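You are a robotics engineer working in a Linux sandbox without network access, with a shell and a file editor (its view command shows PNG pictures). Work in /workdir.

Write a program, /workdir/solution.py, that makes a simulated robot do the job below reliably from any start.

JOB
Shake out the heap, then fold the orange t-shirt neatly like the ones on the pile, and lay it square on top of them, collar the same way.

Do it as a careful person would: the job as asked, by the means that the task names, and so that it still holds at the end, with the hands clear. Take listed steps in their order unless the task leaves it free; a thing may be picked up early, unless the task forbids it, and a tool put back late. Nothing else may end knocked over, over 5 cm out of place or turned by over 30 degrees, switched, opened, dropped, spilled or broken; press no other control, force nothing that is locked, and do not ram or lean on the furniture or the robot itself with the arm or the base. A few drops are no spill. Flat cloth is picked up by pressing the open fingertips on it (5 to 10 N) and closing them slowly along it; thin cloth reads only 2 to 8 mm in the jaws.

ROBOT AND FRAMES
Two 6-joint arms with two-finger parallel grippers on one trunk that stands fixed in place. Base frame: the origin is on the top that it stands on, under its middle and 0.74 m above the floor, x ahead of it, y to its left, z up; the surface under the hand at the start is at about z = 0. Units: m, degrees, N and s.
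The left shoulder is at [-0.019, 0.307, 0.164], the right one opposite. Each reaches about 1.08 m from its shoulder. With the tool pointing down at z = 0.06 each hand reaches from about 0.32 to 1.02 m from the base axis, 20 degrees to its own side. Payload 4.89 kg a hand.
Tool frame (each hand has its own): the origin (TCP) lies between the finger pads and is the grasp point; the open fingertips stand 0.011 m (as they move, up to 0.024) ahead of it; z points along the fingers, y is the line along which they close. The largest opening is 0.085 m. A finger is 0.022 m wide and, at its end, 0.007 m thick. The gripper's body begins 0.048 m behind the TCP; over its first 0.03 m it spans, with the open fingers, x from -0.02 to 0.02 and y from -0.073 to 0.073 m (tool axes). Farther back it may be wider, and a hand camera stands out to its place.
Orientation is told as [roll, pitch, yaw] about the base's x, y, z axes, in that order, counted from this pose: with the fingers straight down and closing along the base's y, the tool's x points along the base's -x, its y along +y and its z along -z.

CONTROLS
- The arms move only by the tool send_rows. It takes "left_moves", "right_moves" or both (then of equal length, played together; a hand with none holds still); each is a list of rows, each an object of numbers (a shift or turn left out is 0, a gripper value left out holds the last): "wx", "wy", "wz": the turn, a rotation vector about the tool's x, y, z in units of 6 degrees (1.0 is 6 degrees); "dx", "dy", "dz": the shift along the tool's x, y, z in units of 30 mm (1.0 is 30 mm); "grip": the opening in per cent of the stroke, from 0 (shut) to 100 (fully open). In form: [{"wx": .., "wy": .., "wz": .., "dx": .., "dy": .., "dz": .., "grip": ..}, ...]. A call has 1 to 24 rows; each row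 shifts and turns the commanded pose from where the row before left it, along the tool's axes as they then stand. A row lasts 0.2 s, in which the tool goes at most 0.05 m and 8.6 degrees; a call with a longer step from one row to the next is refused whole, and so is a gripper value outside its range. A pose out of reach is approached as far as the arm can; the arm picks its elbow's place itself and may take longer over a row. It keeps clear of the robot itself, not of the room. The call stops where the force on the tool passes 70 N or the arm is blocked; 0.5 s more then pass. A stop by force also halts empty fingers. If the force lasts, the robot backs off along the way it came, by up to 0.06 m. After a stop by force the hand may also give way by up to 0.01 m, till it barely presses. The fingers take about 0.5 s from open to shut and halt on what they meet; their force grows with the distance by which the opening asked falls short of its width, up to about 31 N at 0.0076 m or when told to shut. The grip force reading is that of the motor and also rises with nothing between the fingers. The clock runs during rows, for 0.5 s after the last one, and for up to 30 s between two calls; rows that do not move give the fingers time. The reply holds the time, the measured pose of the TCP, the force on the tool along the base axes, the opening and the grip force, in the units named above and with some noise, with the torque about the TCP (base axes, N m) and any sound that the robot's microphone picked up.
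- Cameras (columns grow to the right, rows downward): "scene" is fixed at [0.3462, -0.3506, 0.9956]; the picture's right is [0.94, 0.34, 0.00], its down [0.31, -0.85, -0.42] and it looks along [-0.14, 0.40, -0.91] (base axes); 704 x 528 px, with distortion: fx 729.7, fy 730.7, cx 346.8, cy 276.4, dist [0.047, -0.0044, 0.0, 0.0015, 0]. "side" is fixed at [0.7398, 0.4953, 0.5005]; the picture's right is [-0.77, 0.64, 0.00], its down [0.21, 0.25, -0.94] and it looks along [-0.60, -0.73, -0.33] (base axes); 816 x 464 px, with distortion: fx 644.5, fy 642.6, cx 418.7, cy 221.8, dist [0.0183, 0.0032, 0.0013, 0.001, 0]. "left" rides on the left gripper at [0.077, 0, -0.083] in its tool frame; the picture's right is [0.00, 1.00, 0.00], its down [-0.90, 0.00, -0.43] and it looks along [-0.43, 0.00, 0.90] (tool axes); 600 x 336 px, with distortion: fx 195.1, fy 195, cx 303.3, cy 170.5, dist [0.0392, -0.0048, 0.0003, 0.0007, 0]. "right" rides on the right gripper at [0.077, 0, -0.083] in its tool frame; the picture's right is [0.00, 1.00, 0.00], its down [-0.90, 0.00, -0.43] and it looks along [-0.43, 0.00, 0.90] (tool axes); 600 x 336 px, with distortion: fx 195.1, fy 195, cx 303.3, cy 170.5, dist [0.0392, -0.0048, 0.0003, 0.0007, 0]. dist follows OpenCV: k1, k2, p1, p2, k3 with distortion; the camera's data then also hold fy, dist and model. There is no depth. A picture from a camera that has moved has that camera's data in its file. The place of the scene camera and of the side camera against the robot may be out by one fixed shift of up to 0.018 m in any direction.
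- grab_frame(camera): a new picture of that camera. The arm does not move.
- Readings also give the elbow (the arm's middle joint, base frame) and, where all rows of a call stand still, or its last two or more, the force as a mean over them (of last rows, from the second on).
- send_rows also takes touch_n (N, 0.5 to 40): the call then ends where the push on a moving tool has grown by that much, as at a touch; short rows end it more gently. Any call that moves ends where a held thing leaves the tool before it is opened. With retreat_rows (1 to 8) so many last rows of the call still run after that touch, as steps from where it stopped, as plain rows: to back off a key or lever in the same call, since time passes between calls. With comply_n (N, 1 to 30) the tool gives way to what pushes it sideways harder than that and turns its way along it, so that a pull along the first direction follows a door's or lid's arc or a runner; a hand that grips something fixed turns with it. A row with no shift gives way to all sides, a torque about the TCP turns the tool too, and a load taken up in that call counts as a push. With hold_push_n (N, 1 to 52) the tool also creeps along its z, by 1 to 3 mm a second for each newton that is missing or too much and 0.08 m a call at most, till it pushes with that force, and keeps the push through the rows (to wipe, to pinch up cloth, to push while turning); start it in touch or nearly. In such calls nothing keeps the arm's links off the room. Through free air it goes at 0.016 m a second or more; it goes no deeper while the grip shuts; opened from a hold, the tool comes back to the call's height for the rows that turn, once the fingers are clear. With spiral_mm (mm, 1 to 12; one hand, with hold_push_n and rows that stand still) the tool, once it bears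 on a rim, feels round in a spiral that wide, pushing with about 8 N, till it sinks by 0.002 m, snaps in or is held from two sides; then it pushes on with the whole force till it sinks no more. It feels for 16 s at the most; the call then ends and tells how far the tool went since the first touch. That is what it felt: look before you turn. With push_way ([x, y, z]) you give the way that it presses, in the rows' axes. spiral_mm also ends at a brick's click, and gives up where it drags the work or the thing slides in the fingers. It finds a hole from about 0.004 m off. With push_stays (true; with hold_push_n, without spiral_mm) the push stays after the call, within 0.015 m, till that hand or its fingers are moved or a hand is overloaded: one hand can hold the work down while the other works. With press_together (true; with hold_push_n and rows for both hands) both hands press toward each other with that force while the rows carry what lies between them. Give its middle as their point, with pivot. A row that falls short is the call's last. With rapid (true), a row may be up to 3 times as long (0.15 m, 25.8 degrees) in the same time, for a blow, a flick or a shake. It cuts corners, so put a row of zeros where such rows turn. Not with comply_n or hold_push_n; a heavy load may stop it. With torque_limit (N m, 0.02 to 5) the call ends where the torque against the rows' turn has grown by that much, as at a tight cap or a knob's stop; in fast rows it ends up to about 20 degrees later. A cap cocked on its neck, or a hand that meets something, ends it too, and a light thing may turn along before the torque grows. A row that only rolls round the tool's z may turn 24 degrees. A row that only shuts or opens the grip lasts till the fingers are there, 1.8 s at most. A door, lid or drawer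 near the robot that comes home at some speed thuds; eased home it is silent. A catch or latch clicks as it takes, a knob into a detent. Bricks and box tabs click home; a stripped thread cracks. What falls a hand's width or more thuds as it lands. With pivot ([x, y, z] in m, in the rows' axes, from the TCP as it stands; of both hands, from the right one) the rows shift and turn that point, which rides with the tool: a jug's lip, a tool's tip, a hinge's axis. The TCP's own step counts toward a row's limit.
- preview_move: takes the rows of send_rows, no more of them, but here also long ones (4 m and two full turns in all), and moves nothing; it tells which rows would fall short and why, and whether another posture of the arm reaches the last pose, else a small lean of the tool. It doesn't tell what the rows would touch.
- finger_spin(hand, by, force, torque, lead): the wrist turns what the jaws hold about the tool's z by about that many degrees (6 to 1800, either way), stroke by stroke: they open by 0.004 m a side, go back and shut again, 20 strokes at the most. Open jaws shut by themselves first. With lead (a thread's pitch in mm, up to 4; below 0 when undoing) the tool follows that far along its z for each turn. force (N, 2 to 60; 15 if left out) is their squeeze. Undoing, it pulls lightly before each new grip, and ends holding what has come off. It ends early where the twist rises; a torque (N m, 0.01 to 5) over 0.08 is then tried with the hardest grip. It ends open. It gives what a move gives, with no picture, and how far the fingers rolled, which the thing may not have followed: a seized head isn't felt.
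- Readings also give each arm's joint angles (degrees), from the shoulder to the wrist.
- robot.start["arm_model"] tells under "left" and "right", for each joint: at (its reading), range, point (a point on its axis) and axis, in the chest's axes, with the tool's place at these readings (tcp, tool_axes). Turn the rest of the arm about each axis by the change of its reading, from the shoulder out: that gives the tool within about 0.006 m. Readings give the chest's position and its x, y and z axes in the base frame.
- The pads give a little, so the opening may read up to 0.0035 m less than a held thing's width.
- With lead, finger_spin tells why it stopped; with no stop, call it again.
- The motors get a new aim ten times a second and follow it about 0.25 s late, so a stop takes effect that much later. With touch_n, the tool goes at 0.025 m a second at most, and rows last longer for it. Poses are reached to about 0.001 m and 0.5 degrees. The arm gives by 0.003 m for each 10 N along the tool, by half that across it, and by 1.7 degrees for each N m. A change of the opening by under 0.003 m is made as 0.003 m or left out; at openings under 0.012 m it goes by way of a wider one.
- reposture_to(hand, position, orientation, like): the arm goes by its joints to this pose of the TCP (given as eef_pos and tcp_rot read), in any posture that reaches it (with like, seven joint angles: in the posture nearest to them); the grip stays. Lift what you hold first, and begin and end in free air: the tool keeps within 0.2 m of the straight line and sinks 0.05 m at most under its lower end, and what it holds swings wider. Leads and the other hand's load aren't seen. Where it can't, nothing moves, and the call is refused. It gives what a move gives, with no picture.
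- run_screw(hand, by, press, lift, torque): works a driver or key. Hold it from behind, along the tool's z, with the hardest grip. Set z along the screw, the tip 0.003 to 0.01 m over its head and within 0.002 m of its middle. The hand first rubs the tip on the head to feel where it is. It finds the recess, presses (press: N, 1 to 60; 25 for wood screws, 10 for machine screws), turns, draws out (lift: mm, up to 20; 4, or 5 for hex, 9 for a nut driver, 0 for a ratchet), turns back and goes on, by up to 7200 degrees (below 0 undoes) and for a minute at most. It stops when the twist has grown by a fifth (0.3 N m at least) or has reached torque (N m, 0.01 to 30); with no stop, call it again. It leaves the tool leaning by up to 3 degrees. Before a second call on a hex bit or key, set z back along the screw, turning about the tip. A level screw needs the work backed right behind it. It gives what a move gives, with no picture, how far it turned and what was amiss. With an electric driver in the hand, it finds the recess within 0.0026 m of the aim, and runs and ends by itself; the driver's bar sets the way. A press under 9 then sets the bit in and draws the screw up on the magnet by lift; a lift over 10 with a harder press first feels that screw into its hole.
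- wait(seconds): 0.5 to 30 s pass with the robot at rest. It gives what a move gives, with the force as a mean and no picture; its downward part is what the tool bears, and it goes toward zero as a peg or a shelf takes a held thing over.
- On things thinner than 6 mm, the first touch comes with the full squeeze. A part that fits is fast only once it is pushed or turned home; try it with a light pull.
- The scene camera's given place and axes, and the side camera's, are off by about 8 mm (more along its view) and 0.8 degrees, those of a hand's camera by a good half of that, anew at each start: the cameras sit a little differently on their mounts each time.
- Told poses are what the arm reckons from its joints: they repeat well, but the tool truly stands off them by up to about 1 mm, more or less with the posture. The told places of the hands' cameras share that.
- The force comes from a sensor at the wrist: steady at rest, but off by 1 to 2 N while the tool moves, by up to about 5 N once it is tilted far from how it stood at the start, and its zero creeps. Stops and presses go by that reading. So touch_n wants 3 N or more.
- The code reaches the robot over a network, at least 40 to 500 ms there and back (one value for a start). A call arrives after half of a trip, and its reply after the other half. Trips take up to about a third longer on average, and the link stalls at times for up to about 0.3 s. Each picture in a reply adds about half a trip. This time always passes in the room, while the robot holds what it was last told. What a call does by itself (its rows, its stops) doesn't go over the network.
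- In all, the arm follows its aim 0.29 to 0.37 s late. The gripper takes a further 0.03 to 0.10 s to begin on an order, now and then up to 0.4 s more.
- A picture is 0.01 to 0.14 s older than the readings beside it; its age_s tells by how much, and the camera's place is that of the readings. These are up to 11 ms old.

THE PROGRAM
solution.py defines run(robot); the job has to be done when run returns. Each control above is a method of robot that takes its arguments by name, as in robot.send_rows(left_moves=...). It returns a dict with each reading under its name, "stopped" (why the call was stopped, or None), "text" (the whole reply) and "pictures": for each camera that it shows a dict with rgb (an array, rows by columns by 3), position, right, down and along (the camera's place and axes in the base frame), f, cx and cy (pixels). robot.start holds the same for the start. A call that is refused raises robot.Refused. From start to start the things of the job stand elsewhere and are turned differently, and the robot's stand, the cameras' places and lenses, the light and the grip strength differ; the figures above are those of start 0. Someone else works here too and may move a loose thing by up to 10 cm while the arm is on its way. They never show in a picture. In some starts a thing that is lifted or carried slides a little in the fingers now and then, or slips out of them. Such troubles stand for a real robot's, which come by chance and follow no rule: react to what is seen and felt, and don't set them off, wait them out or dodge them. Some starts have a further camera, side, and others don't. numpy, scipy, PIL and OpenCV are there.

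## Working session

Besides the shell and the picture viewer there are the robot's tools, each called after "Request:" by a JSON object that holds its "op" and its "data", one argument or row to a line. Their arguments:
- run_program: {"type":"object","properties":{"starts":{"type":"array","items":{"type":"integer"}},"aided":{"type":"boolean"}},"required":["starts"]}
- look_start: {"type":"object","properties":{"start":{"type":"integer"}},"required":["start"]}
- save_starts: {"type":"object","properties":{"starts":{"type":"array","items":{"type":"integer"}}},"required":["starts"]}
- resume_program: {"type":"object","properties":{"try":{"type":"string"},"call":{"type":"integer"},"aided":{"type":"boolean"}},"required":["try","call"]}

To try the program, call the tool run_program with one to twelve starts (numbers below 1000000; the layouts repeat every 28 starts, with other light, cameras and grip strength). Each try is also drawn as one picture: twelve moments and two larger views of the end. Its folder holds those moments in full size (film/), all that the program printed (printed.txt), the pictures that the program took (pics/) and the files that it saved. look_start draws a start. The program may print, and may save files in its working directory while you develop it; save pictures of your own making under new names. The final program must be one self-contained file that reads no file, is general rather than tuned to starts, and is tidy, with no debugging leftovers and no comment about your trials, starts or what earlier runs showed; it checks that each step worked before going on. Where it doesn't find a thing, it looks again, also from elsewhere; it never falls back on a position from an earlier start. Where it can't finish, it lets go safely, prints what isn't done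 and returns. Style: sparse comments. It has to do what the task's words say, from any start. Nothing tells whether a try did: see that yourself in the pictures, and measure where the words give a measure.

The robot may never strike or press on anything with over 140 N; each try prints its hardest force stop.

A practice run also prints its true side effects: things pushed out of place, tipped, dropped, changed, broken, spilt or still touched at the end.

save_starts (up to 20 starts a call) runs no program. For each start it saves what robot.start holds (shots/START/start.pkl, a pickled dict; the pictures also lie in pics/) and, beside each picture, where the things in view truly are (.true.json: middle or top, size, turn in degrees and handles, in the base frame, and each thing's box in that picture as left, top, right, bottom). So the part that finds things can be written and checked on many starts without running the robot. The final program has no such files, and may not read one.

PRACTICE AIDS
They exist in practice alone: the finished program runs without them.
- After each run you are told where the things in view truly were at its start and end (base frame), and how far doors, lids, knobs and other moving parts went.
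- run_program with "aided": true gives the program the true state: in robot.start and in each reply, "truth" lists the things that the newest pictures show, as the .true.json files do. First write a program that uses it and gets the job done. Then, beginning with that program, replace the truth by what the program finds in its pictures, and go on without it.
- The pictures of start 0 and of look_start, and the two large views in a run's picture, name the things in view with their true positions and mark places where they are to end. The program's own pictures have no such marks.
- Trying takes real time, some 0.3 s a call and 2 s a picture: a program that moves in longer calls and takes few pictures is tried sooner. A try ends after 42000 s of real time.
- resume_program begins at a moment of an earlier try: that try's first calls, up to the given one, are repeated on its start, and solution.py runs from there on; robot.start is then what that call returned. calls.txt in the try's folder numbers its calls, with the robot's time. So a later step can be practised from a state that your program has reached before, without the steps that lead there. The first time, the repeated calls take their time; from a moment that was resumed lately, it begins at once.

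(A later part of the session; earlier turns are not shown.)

View /workdir/v/fin.jpg

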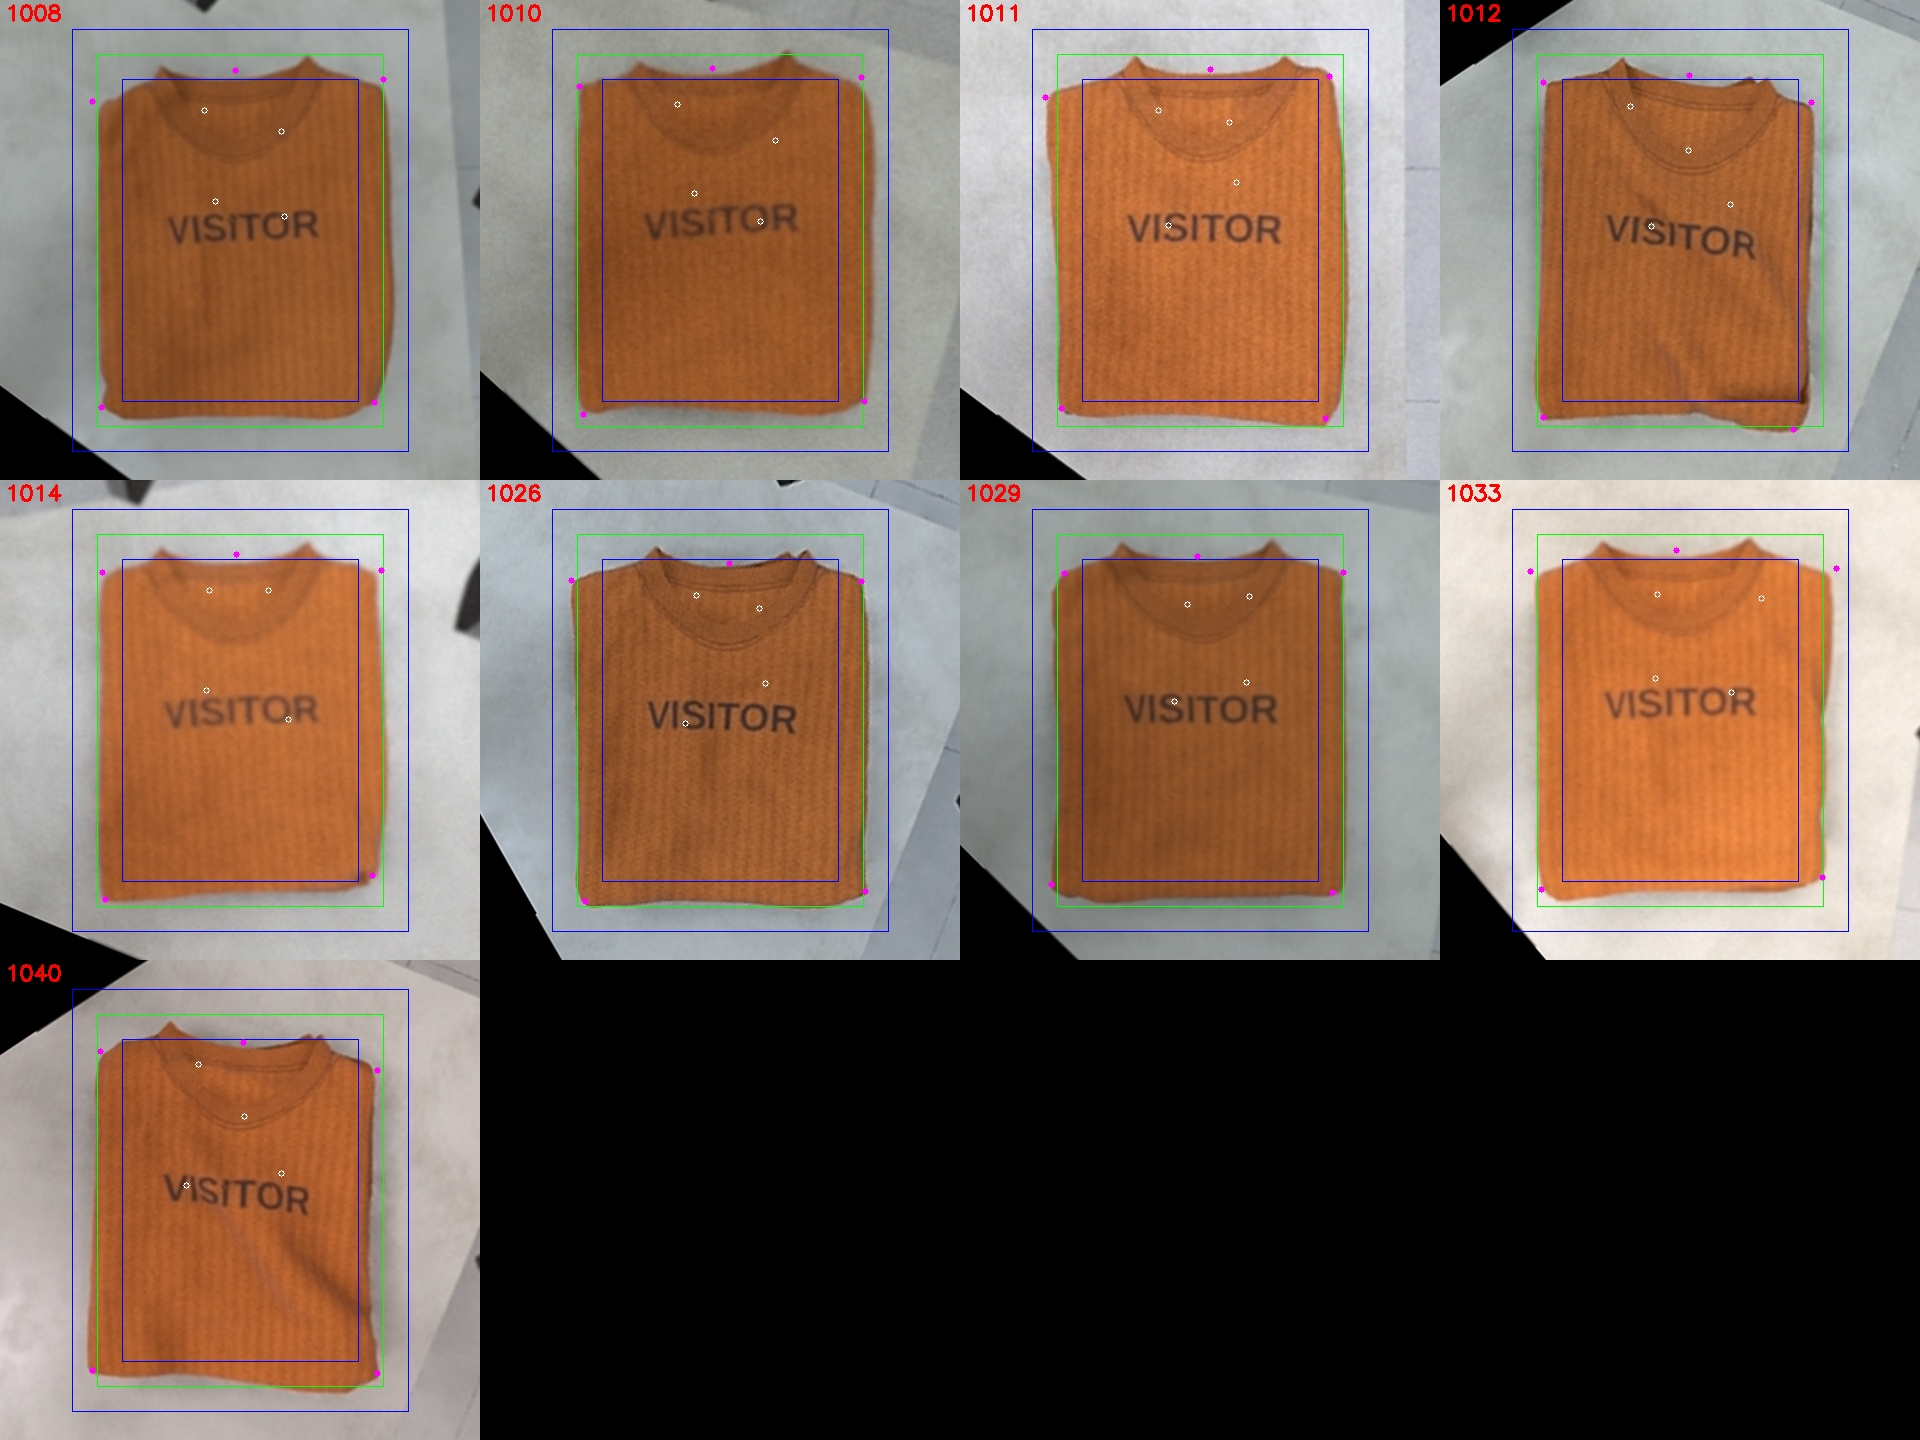

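```bash
cd /workdir; ls; ls dev; wc -l dev/p_*.py dev/d1.py dev/dbg.py; cat dev/mk.sh; cat dev/p_job.py
```

```text
__pycache__
dev
dev_007
dev_008
dev_012
pics
runs
shots
solution.py
start0
v
chain.py
d1.py
dbg.py
e1.py
e2.py
e3.py
fin.py
fl.py
idx.py
jb.py
lay.py
lib0.py
m1.py
mk.sh
mock.py
o1.py
o2.py
o3.py
ov.py
p_hand.py
p_job.py
p_kin.py
p_rig.py
p_rig_old.py
p_see.py
p_see_old.py
raw.py
s2.py
sel.py
sel2.py
show.py
sol_006.py
sol_007.py
sol_008.py
sol_012.py
sol_013.py
sol_014.py
stage.py
t1.py
t10.py
t11.py
t12.py
t2.py
t3.py
t4.py
t5.py
t6.py
t7.py
t8.py
t9.py
u.py
  177 dev/p_hand.py
  467 dev/p_job.py
  170 dev/p_kin.py
  275 dev/p_rig.py
  228 dev/p_rig_old.py
  225 dev/p_see.py
   39 dev/p_see_old.py
  107 dev/d1.py
   27 dev/dbg.py
 1715 total
#!/bin/bash
# mk.sh exp [mock starts]
cd /workdir; e=$1; shift
cat dev/p_kin.py dev/p_rig.py $(ls dev/p_see.py 2>/dev/null) dev/p_hand.py dev/p_job.py dev/dbg.py > solution.py; echo "MOCK=__import__('os').environ.get('MOCK')" >> solution.py; cat dev/$e.py >> solution.py
[ $# -gt 0 ] && MOCK=1 python3 dev/mock.py "$@"
exit 0


# ------------------------------------------------------------------- the job

FOLD = 0.195    # from the print to the half fold
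REACH = 1.095   # from a shoulder to the fingertips, stretched out
P = dict(collar=0.27, line=0.14, end=0.02, hang=0.247, over_collar=0.015, over_end=0.031, low=0.028, bow=0.015, edge=0.019,
         turn=65, bite=0.012, jaw=0.045, cast=7, flat=1, rev=0.395, tuck=0.595, out=0.15, drop=-0.1)


def again(step, *args):
    """Repeat a step, which looks anew each time, while its pinch misses."""
    for _ in range(3):
        with contextlib.suppress(Missed):
            return step(*args)
    raise Failed("the cloth could not be pinched")


class Job:
    def __init__(self, robot):
        self.rig = Hands(robot)
        self.left_to_do = "the shirt is neither shaken out, folded nor on the pile"
        self.keeper, self.setbacks, self.on_pile, self.sleeve = "left", 0, False, None

    def pile_corners(self, margin=0.0):
        return self.pile(*np.array([[1, 1, -1, -1], [1, -1, 1, -1]]) * (self.size[:, None] / 2 + margin))

    def chart(self, pic, z=0.004, overhang=0.0):
        """A picture on the table's plane, without the pile and without what lies past the edge."""
        chart = Chart(pic, z)
        eye, corners = at(pic["position"]), self.pile_corners(0.015)
        outline = np.vstack([corners, eye + (corners - eye) * pic["position"][2] / (pic["position"][2] - self.top)])
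        hidden = np.zeros(GRID.shape[:2], np.uint8)
        cv2.fillConvexPoly(hidden, cv2.convexHull(((outline[:, :2] - GRID[0, 0]) / CELL)[:, ::-1].astype(np.int32)), 1)
        free = (hidden == 0) & (self.table.local(GRID)[0] < self.edge + overhang)
        chart.cloth, chart.seen, chart.bare = chart.cloth & free, chart.seen & free, chart.bare & free
        return chart

    def shirt(self, charts, region=True):
        found = patches(merged(charts)[0] & region)
        if not found:
            raise OutOfReach("the shirt is not in view")
        return found[0]

    # -- finding the things

    def survey(self):
        rig, pics = self.rig, []
        for place in ((0.36, 0.2, 0.45), (0.46, 0.25, 0.55), (0.3, 0.3, 0.6)):
            spots = {h: np.array(place) * [1, rig.arm[h].side, 1] for h in HANDS}
            yaws = {h: bearing(spots[h] - rig.arm[h].base) for h in HANDS}
            rig.travel({h: (spots[h], spin(heading(yaws[h] - 90), -10) @ down(yaws[h])) for h in HANDS})
            pics += [rig.photo(h) for h in HANDS]
            found = patches(merged([Chart(pic, 0.03) for pic in pics[-2:]])[0], 0.015)
            if len(found) >= 2:
                contrast, normal, self.edge = table_edge([Chart(pic, 0.0) for pic in pics], GRID[found[0] | found[1]])
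                if contrast > 0.006:
                    break
        else:
            raise Failed("the table's edge, the pile and the heap were not all found")
        pile, self.heap = (at(GRID[patch].mean(0)) for patch in found[:2])
        self.side = 1 if np.cross(pile, normal)[2] > 0 else -1
        self.near = "right" if self.side > 0 else "left"
        self.table = Frame((0, 0), bearing(normal), self.side)
        self.middle = self.table(self.edge - 0.245, -0.235)
        rig.rim = normal, self.edge
        rig.park(OTHER[self.near])
        self.gauge(pile)
        self.feel_top()

    def outline(self, pic):
        chart = Chart(pic, self.top)
        for patch in patches(chart.cloth, 0.05):
            misfit, frame, length, width = fit_folded(chart.cloth, chart.bare, patch)
            contrast, mark = find_print(chart, patch, frame.angle + np.arange(-8, 9, 2))
            if misfit < 0.006 and contrast > 0.1:
                return frame, np.array([length, width]), mark
        raise Failed("the pile was not recognised")

    def gauge(self, place):
        """Measure the pile from three sides, which also gives its height and the camera's own error."""
        rig, hand = self.rig, self.near
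        self.top = 0.03
        out = bearing(place - rig.arm[hand].base)
        first = rig.view(hand, place, out + self.side * np.array([90, 75, 60]))
        p, axes = rig.pose[hand]
        aside = [{hand: (p + 0.16 * heading(out + turn), axes)} for turn in (180, 135, -135, 0, 90, -90)]
        rig.travel(next(filter(rig.joints, aside), aside[0]))
        second = rig.photo(hand)
        eyes = at(first["position"] - second["position"])
        marks = self.outline(first)[2].origin - self.outline(second)[2].origin
        shrink = eyes @ eyes / (eyes @ (eyes - marks))
        self.top = float(np.clip(first["position"][2] - shrink * (first["position"][2] - self.top), 0.015, 0.1))
        third = rig.view(hand, place, out - self.side * np.array([90, 75, 60]))
        error = self.outline(third)[0].origin - self.outline(first)[0].origin
        rig.bias[hand] = np.linalg.lstsq((axes - rig.pose[hand][1])[:2], error[:2], rcond=0.2)[0]
        self.pile, self.size, self.mark = self.outline(dict(third, position=third["position"] + rig.pose[hand][1] @ rig.bias[hand]))
        self.held = 1 if self.pile.left @ self.pile.origin < 0 else -1

    def feel_top(self):
        """The pile's height by touch, which is surer than by sight."""
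        rig, hand = self.rig, self.near
        axes, ahead = down(bearing(self.pile.origin - rig.arm[hand].base)), fingertips(rig.opening(hand))
        rig.travel({hand: (at(self.pile.origin, self.top + ahead + 0.03), axes)})
        rig.send()
        rig.glide({hand: (at(self.pile.origin, self.top + ahead - 0.015), axes)}, speed=0.03)
        rig.play(touch_n=3.5)
        self.level = np.clip(rig.pose[hand][0][2] - ahead, self.top - 0.01, self.top + 0.015)
        print("level", rig.pose[hand][0][2] - ahead, self.top)
        rig.lift((hand,), 0.1)

    def print_on_pile(self, height, reach):
        self.rig.park(OTHER[self.near])
        chart = Chart(self.rig.view(self.near, self.pile.origin), height)
        return chart, *find_print(chart, self.mark.box(-reach, reach, -reach, reach), self.mark.angle + np.arange(-30, 31, 2))

    def track_pile(self):
        """Look whether the pile still lies where it lay, and follow it if not."""
        _, contrast, mark = self.print_on_pile(self.top, 0.13)
        if contrast < 0.11:
            raise Failed("the top of the pile is not clear")
        turn = mark.angle - self.mark.angle
        if np.linalg.norm(mark.origin - self.mark.origin) > 0.009 or abs(turn) > 2.5:
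            self.pile, self.mark = Frame(mark(*self.mark.local(self.pile.origin)), self.pile.angle + turn), mark

    # -- shaking out

    def find_heap(self, hand):
        for place in (self.heap, self.middle, self.table(0.1, -0.4), self.table(0.25, 0.1)):
            with contextlib.suppress(Failed):
                return self.shirt([self.chart(self.rig.view(hand, place), 0.012)])
        raise Failed("the shirt was not found on the table")

    def take_heap(self, hand, way=None):
        """Pinch the part of the shirt that sticks out most, or else the one that lies farthest that way."""
        self.rig.park(OTHER[hand])
        patch = self.find_heap(hand)
        self.heap = at(GRID[patch].mean(0))
        if way is None:
            core = ndimage.distance_transform_edt(patch)
            merit = ndimage.distance_transform_edt(~morph(patch, cv2.MORPH_OPEN, min(0.065, 0.8 * CELL * core.max()))) * CELL
        else:
            merit = GRID @ way[:2]
        self.pinch_tip(hand, patch, merit, 0.014, 0.07)

    def pinch_tip(self, hand, patch, merit, bite, width):
        """Pinch the best tip of a patch that the hand can get at."""
        merit = merit.copy()
        for _ in range(6 * patch.any()):
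            tip, out = extreme(patch, merit)
            spot = tip - bite * out
            fingers = spot + np.outer([-1, 1], out) * (width / 2 + 0.005)
            off_pile = (np.abs(self.pile.local(fingers)) - self.size[:, None] / 2).max(0).min()
            if off_pile > 0.012 and self.table.local(tip)[0] < self.edge - 0.02:
                with contextlib.suppress(OutOfReach):
                    return self.rig.pinch({hand: (spot, out)}, width)
            merit[np.linalg.norm(GRID - tip[:2], axis=2) < 0.05] = merit.min()
        raise OutOfReach("the cloth lies out of reach")

    def take_back(self):
        """Pinch the shirt on the pile by a shoulder."""
        hand = "right" if self.held > 0 else "left"
        chart, contrast, mark = self.print_on_pile(self.top + 0.025, 0.13)
        frame = mark if contrast > 0.11 else self.pile
        self.rig.park(OTHER[hand])
        self.rig.pinch({hand: (frame(0.1, 0.08 * self.held, self.level), frame.left)}, feel=True)

    def get_hold(self):
        """Have the shirt in just one hand, the keeper."""
        rig, sleeve = self.rig, self.sleeve
        self.sleeve = None
        if not any(rig.holds(h) for h in HANDS):
            for hand in HANDS:
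                rig.free(hand)
            if self.on_pile:
                again(self.take_back)
            else:
                again(self.take_heap, *sleeve or (self.keeper,))
        self.on_pile, self.heap = False, self.middle
        if not rig.holds(self.keeper):
            self.keeper = OTHER[self.keeper]
        rig.free(OTHER[self.keeper])

    def take_tip(self):
        """Shake the shirt in one hand, trail it on the table, and pinch its end with the other."""
        rig, hand, other = self.rig, self.keeper, OTHER[self.keeper]
        way = Frame(self.middle, 55 * rig.arm[hand].side, rig.arm[hand].side)

        def trail(back, height, end):
            rig.park(other)
            rig.carry({hand: at(rig.tip(hand), max(rig.tip(hand)[2] + 0.02, 0.13))}, {hand: way(-0.02, 0, 0.82)}, speed=0.4)
            rig.shake((hand,))
            rig.carry({hand: way(back, 0, height)}, speed=0.3)
            rig.settle()
            rig.carry({hand: way(end - 0.16, 0, 0.27)}, {hand: way(end, 0, 0.245)})
            again(pinch_end)

        def pinch_end():
            chart = self.chart(rig.view(other, way(-0.1), avoid=capsules((way(-0.1), rig.tip(hand), 0.07))))
            patch = self.shirt([chart], way.box(-0.4, 0.4, -0.25, 0.25))
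            merit = np.linalg.norm(GRID - rig.tip(hand)[:2], axis=2) - 0.45 * way.local(GRID)[1]
            self.pinch_tip(other, patch, merit, P["bite"], P["jaw"])

        try:
            trail(-0.26, 0.78, 0.46)
        except OutOfReach:
            trail(-0.24, 0.58, 0.27)

    def lower_end(self, charts):
        """What lies on the table in front of the hands, and where the table is bare."""
        cloth, bare = merged(charts)
        cloth &= Frame(self.middle, 0).box(-0.25, 0.12, -0.36, 0.36)
        return np.any([np.zeros_like(cloth), *patches(cloth, 0.003)], 0), bare

    def spread(self):
        """Lay the shirt out by its sleeves, so that its hem lies straight."""
        rig, bench, other = self.rig, Frame(self.middle, 0), OTHER[self.keeper]
        side = rig.arm[other].side

        def lay_out():
            rig.lift(HANDS, 0.1)
            rig.bring(bench, min(rig.span()[1], 0.62), (0.05, 0.6), speed=0.35)
            width = rig.stretch()
            rig.shake(HANDS)
            rig.bring(bench, width, (-0.1, 0.535), (0.1, 0.345), (0.22, 0.305))
            cloth, bare = self.lower_end([self.chart(rig.photo(h)) for h in HANDS])
            print("width", round(width, 3), "area", round(cloth.sum() * CELL ** 2, 3))
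            return cloth.sum() * CELL ** 2 < 0.03, width > 0.56 and find_hem(cloth, bare)

        def pinch_corner():
            cloth, _ = self.lower_end([self.chart(rig.view(other, bench(-0.05)))])
            a, b = bench.local(GRID)
            self.pinch_tip(other, cloth, 0.25 * side * b - a - np.maximum(side * b - 0.1, 0), 0.02, 0.055)

        # Held diagonally, the shirt hangs short, with the free sleeve lowest.
        diagonal, hem = lay_out()
        if diagonal:
            rig.bring(bench, rig.span()[1], (0.08, 0.55), (-0.09, 0.47), (0.05, 0.28))
            rig.carry({other: bench(0.14, 0.2 * side, 0.09), self.keeper: bench(0.2, -0.3 * side, 0.23)})
            rig.release((other,), 0.06)
            again(pinch_corner)
            diagonal, hem = lay_out()
        if not hem:
            rig.bring(bench, 0.4, (0.08, 0.42))
            rig.send()
            # A twisted sleeve curls its side of the shirt, and unwinds once it hangs free.
            if not diagonal or self.setbacks % 3 == 2:
                self.keeper = other
            raise Failed("the shirt did not open out")
        rig.bring(bench, 0.3, (0.16, 0.18))
        rig.bring(bench, 0.26, (0.14, 0.08))
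        rig.release(HANDS, 0.06)

    def take_hem(self):
        rig = self.rig
        rig.park(self.near)
        corners = find_hem(*self.lower_end([self.chart(rig.view(OTHER[self.near], self.middle - [0.05, 0, 0]))]))
        if not corners:
            raise Failed("the hem does not lie straight")
        hem = Frame(corners[1], bearing(corners[0] - corners[1]) - 90)
        rig.pinch({"left": (corners[0] + 0.016 * hem.ahead - 0.022 * hem.left, hem.ahead),
                   "right": (hem(0.016, 0.022), hem.ahead)})

    def lay_flat(self):
        """Shake the shirt by its hem and draw it out flat; then lay it with the collar tucked under, so that little overhangs."""
        rig, edge = self.rig, self.edge
        beside = -self.table.local(self.pile_corners())[1].max()
        lane = Frame(self.table(0, -np.clip(beside - 0.265, 0.17, 0.235)), self.table.angle)
        width = min(rig.span()[1], 0.43) - 0.005
        rig.lift(HANDS, 0.1)
        rig.bring(lane, width, (0.22, 0.73), speed=0.35)
        rig.shake(HANDS)
        rig.settle()
        rig.bring(lane, width, (0.1, 0.69), (0.1, 0.66), (0.42, 0.39), (0.65, 0.19))
        for ahead in (0.76, 0.74, 0.72, 0.7):
            with contextlib.suppress(Failed):
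                rig.bring(lane, width, (ahead, 0.08))
                break
        rig.pause(3)
        rig.settle()
        self.flat_moment()
        rig.bring(lane, width, (0.65, 0.2), (0.45, 0.45), (0.24, 0.72), speed=0.35)
        rig.settle()
        turn = max(edge - P["rev"], 0.05)
        rig.bring(lane, width, (turn + 0.12, 0.7), (turn, P["tuck"]), speed=0.2)
        rig.settle()
        rig.bring(lane, width, (turn + 0.25, 0.375), (edge + P["out"], 0.09), (edge + 0.085, P["drop"]))
        rig.release(HANDS, 0.05, 0.15 - P["drop"])
        return lane

    def flat_moment(self):
        pass

    # -- folding

    def read_flat(self, lane):
        """The frame in the middle of the line for the half fold, looking to the hem."""
        self.rig.park(OTHER[self.near])
        chart = self.chart(self.rig.view(self.near, lane(self.edge - 0.22)))
        contrast, mark = find_print(chart, lane.box(0.03, self.edge - FOLD - 0.02, -0.08, 0.08), lane.angle + np.arange(-14, 15, 2))
        print("flat", round(contrast, 2), np.round(lane.local(mark.origin), 3), round(mark.angle - lane.angle, 1))
        if contrast < 0.11:
            self.sleeve = OTHER[self.near], unit(-self.table.left - 0.4 * self.table.ahead)
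            raise Failed("the shirt does not lie with its print up")
        return centred(chart, Frame(mark.origin + FOLD * lane.ahead, mark.angle), np.arange(-0.04, 0.05, 0.008))

    def bench(self):
        """Where the half-folded shirt fits best between mast, pile, arms and table edge."""
        angle = self.table.angle + (self.side * P["turn"] if self.held == self.side else 180)
        base = self.rig.arm[self.near].base
        body = np.mgrid[0:0.33:7j, -BODY:BODY:9j].reshape(2, -1)

        def margin(frame):
            a, b = frame.local((0.025, 0))
            ends = np.abs(self.pile.local(frame(*body))) - self.size[:, None] / 2
            return min(np.hypot(max(a - 0.37, 0), max(abs(b) - BODY, 0)) - 0.06,
                       np.linalg.norm(np.maximum(ends, 0), axis=0).min() - 0.02,
                       min(self.edge - self.table.local(frame(0, side * 0.17))[0] for side in (1, -1)),
                       (self.edge + 0.07 - max(self.table.local(frame(0.3, side * BODY))[0] for side in (1, -1))) / 2,
                       min(np.linalg.norm((frame(0, side * 0.19) - base)[:2]) for side in (1, -1)) - 0.265)

        return max((Frame((x, y), angle) for x in np.arange(0.25, 0.55, 0.01) for y in np.arange(-0.3, 0.3, 0.01)), key=margin)

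    def halve(self, lane, bench):
        """Lift the shirt by the line of its half fold and lay it down with the collar half on top."""
        rig, crease = self.rig, self.read_flat(lane)
        back, width, hang = Frame(bench.origin, bench.angle + 180), 0.39, FOLD + 0.16

        def fold():
            rig.bring(rig.span()[0], width, (-0.01, 0.08), (-0.03, hang + 0.08), speed=0.3, square=False)
            rig.settle()
            rig.bring(back, width, (-0.2, hang + 0.1), speed=0.3, square=False)
            rig.shake(HANDS, 1, 0.08)
            rig.bring(back, width, (-hang - 0.01, hang + 0.04), square=False)
            rig.settle()
            rig.bring(back, width, (-hang + 0.02, hang - 0.01), (-0.2, 0.22), (-0.09, 0.11), (-0.012, 0.012), speed=0.2, square=False)

        rig.pinch({h: (crease(0, rig.arm[h].side * width / 2), crease.ahead) for h in HANDS}, play=10, then=fold)
        fold()
        rig.release(HANDS, 0.04)

    def read_half(self, bench):
        """Frames in the middle of the folded end and of the print, both looking to the collar."""
        self.rig.park(OTHER[self.near])
        chart = self.chart(self.rig.view(self.near, bench(0.17, 0.03 * self.held)), 0.006, 0.05)
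        contrast, mark = find_print(chart, bench.box(0.1, 0.27, -0.08, 0.08), bench.angle + np.arange(-14, 15, 2))
        across = np.arange(-0.16, 0.161, 0.01)
        line = line_fit(across, 0.08 + border(chart, mark(np.full_like(across, -0.08), across), -mark.ahead, 0.2))
        print("half", round(contrast, 2), np.round(bench.local(mark.origin), 3), round(mark.angle - bench.angle, 1), line)
        if contrast < 0.11 or line is None or abs(line[0] - FOLD) > 0.03 or abs(line[1]) > 0.16:
            self.sleeve = "right", bench.left
            raise Failed("the half fold did not come out flat and square")
        end = Frame(mark(-line[0], line[0] * line[1] / -2), mark.angle + np.degrees(line[1]))
        return centred(chart, end, np.arange(0.02, 0.055, 0.004)), mark

    def stack(self, bench):
        """Lift the shirt by the line of one side fold; laying it on the pile folds both sides under."""
        rig, held, top, hang = self.rig, self.held, self.level, P["hang"]
        end, mark = self.read_half(bench)
        half = Frame(end.origin, bearing(mark.origin - end.origin))
        collar = "left" if held > 0 else "right"
        spots = {collar: half(P["collar"]) + held * P["line"] * mark.left, OTHER[collar]: half(P["end"]) + held * P["line"] * end.left}
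        width = P["collar"] - P["end"]
        by_print = self.pile.local(self.mark.origin)[0] - half.local(mark.origin)[0]
        middle = (by_print - self.size[0] / 2) / 2 + 0.004 + P["end"] + width / 2
        lane = Frame(self.pile(middle, -held * self.size[1] / 2), self.pile.angle - 90 * held)
        beside = {h: rig.arm[h].side * width / 2 for h in HANDS}
        over = {h: P["over_collar" if h == collar else "over_end"] for h in HANDS}

        def within_reach(h, ahead, height):
            places = lane(ahead - np.arange(0, 0.2, 0.002), np.full(100, beside[h]), top + height)
            return places[(np.linalg.norm(places - rig.arm[h].base, axis=1) < REACH).argmax()]

        def outward(by):
            return {h: within_reach(h, over[h] - by, hang + over[h] + by) for h in HANDS}

        def homeward(t, bow):
            return {h: within_reach(h, over[h] * (1 - t) - (self.size[1] - P["edge"]) * t,
                                    (hang + over[h]) * (1 - t) + P["low"] * t + P["bow"] * bow) for h in HANDS}

        # Where a hand cannot reach the far edge, the cloth's own swing carries it the rest of the way.
        short = max(over[h] - lane.local(place)[0] for h, place in outward(0).items())
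        print("limit", short)

        def fold():
            rig.bring(rig.span()[0], width, (0.02, 0.1), (0.08, 0.56), speed=0.3, square=False)
            rig.shake(HANDS, 1, 0.06)
            rig.settle()
            rig.bring(lane, width, (-0.22, top + 0.53), square=False)
            rig.pause(2)
            rig.settle()
            rig.carry(outward(0.21), *([outward(short)] if short > 0.004 else []), outward(0), speed=max(0.16, P["cast"] * short), square=False)
            rig.settle()
            rig.carry(homeward(0.2, -0.7), homeward(0.5, 0.5), homeward(0.8, 1), homeward(1, 0), speed=0.12, square=False)

        rig.pinch({h: (spots[h], half.left) for h in HANDS}, play=10, then=fold, thick=collar)
        fold()
        rig.send()
        self.on_pile = True
        rig.release(HANDS, 0.04, 0.12)

    def check(self):
        """The print has to lie over that of the pile, with no cloth beyond the pile's outline."""
        chart, contrast, mark = self.print_on_pile(self.top + 0.025, 0.06)
        a, b = self.size / 2 + 0.03
        beyond = patches(chart.cloth & ~self.pile.box(-a, a, -b, b) & self.pile.box(-a - 0.08, a + 0.08, -b - 0.08, b + 0.08), 0.0004)
        print("check", contrast, self.mark.local(mark.origin), mark.angle - self.mark.angle, len(beyond))
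        if contrast < 0.1 or np.abs(self.mark.local(mark.origin)).max() > 0.028 or abs(mark.angle - self.mark.angle) > 8 or beyond:
            raise Failed("the shirt does not lie neat and square on the pile")

    # -- the whole

    def attempt(self):
        self.get_hold()
        self.left_to_do = "the shirt is neither shaken out, folded nor on the pile"
        self.take_tip()
        self.spread()
        again(self.take_hem)
        lane, bench = self.lay_flat(), self.bench()
        self.left_to_do = "the shirt is not folded and not on the pile"
        again(self.halve, lane, bench)
        self.track_pile()
        again(self.stack, bench)
        self.left_to_do = "the shirt is on the pile, but not neatly"
        self.check()

    def let_go(self):
        """Set down whatever is held in the middle of the table, and clear the hands away."""
        rig = self.rig
        with contextlib.suppress(Failed):
            rig.forget()
            for hand in [h for h in HANDS if rig.holds(h)][:1]:
                rig.free(OTHER[hand])
                rig.park(OTHER[hand])
                rig.carry({hand: rig.tip(hand) + 0.15 * UP}, {hand: at(self.middle, 0.8)}, {hand: at(self.middle, 0.12)})
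                rig.send()
        for hand in HANDS:
            with contextlib.suppress(Failed):
                rig.forget()
                rig.free(hand)
                rig.park(hand)
                rig.send()

    def run(self):
        self.survey()
        while True:
            began = self.rig.reply["time_s"]
            try:
                return self.attempt()
            except Failed as trouble:
                self.setbacks += 1
                if self.setbacks > 15 or self.rig.reply["time_s"] > 1200:
                    raise
                print("Starting over:", trouble)
                if self.rig.reply["time_s"] < began + 8:
                    self.let_go()
                    self.keeper = OTHER[self.keeper]
                self.rig.forget()


def run(robot):
    job = Job(robot)
    try:
        job.run()
    except Failed as trouble:
        job.let_go()
        print(f"Not done: {job.left_to_do} ({trouble}).")
```

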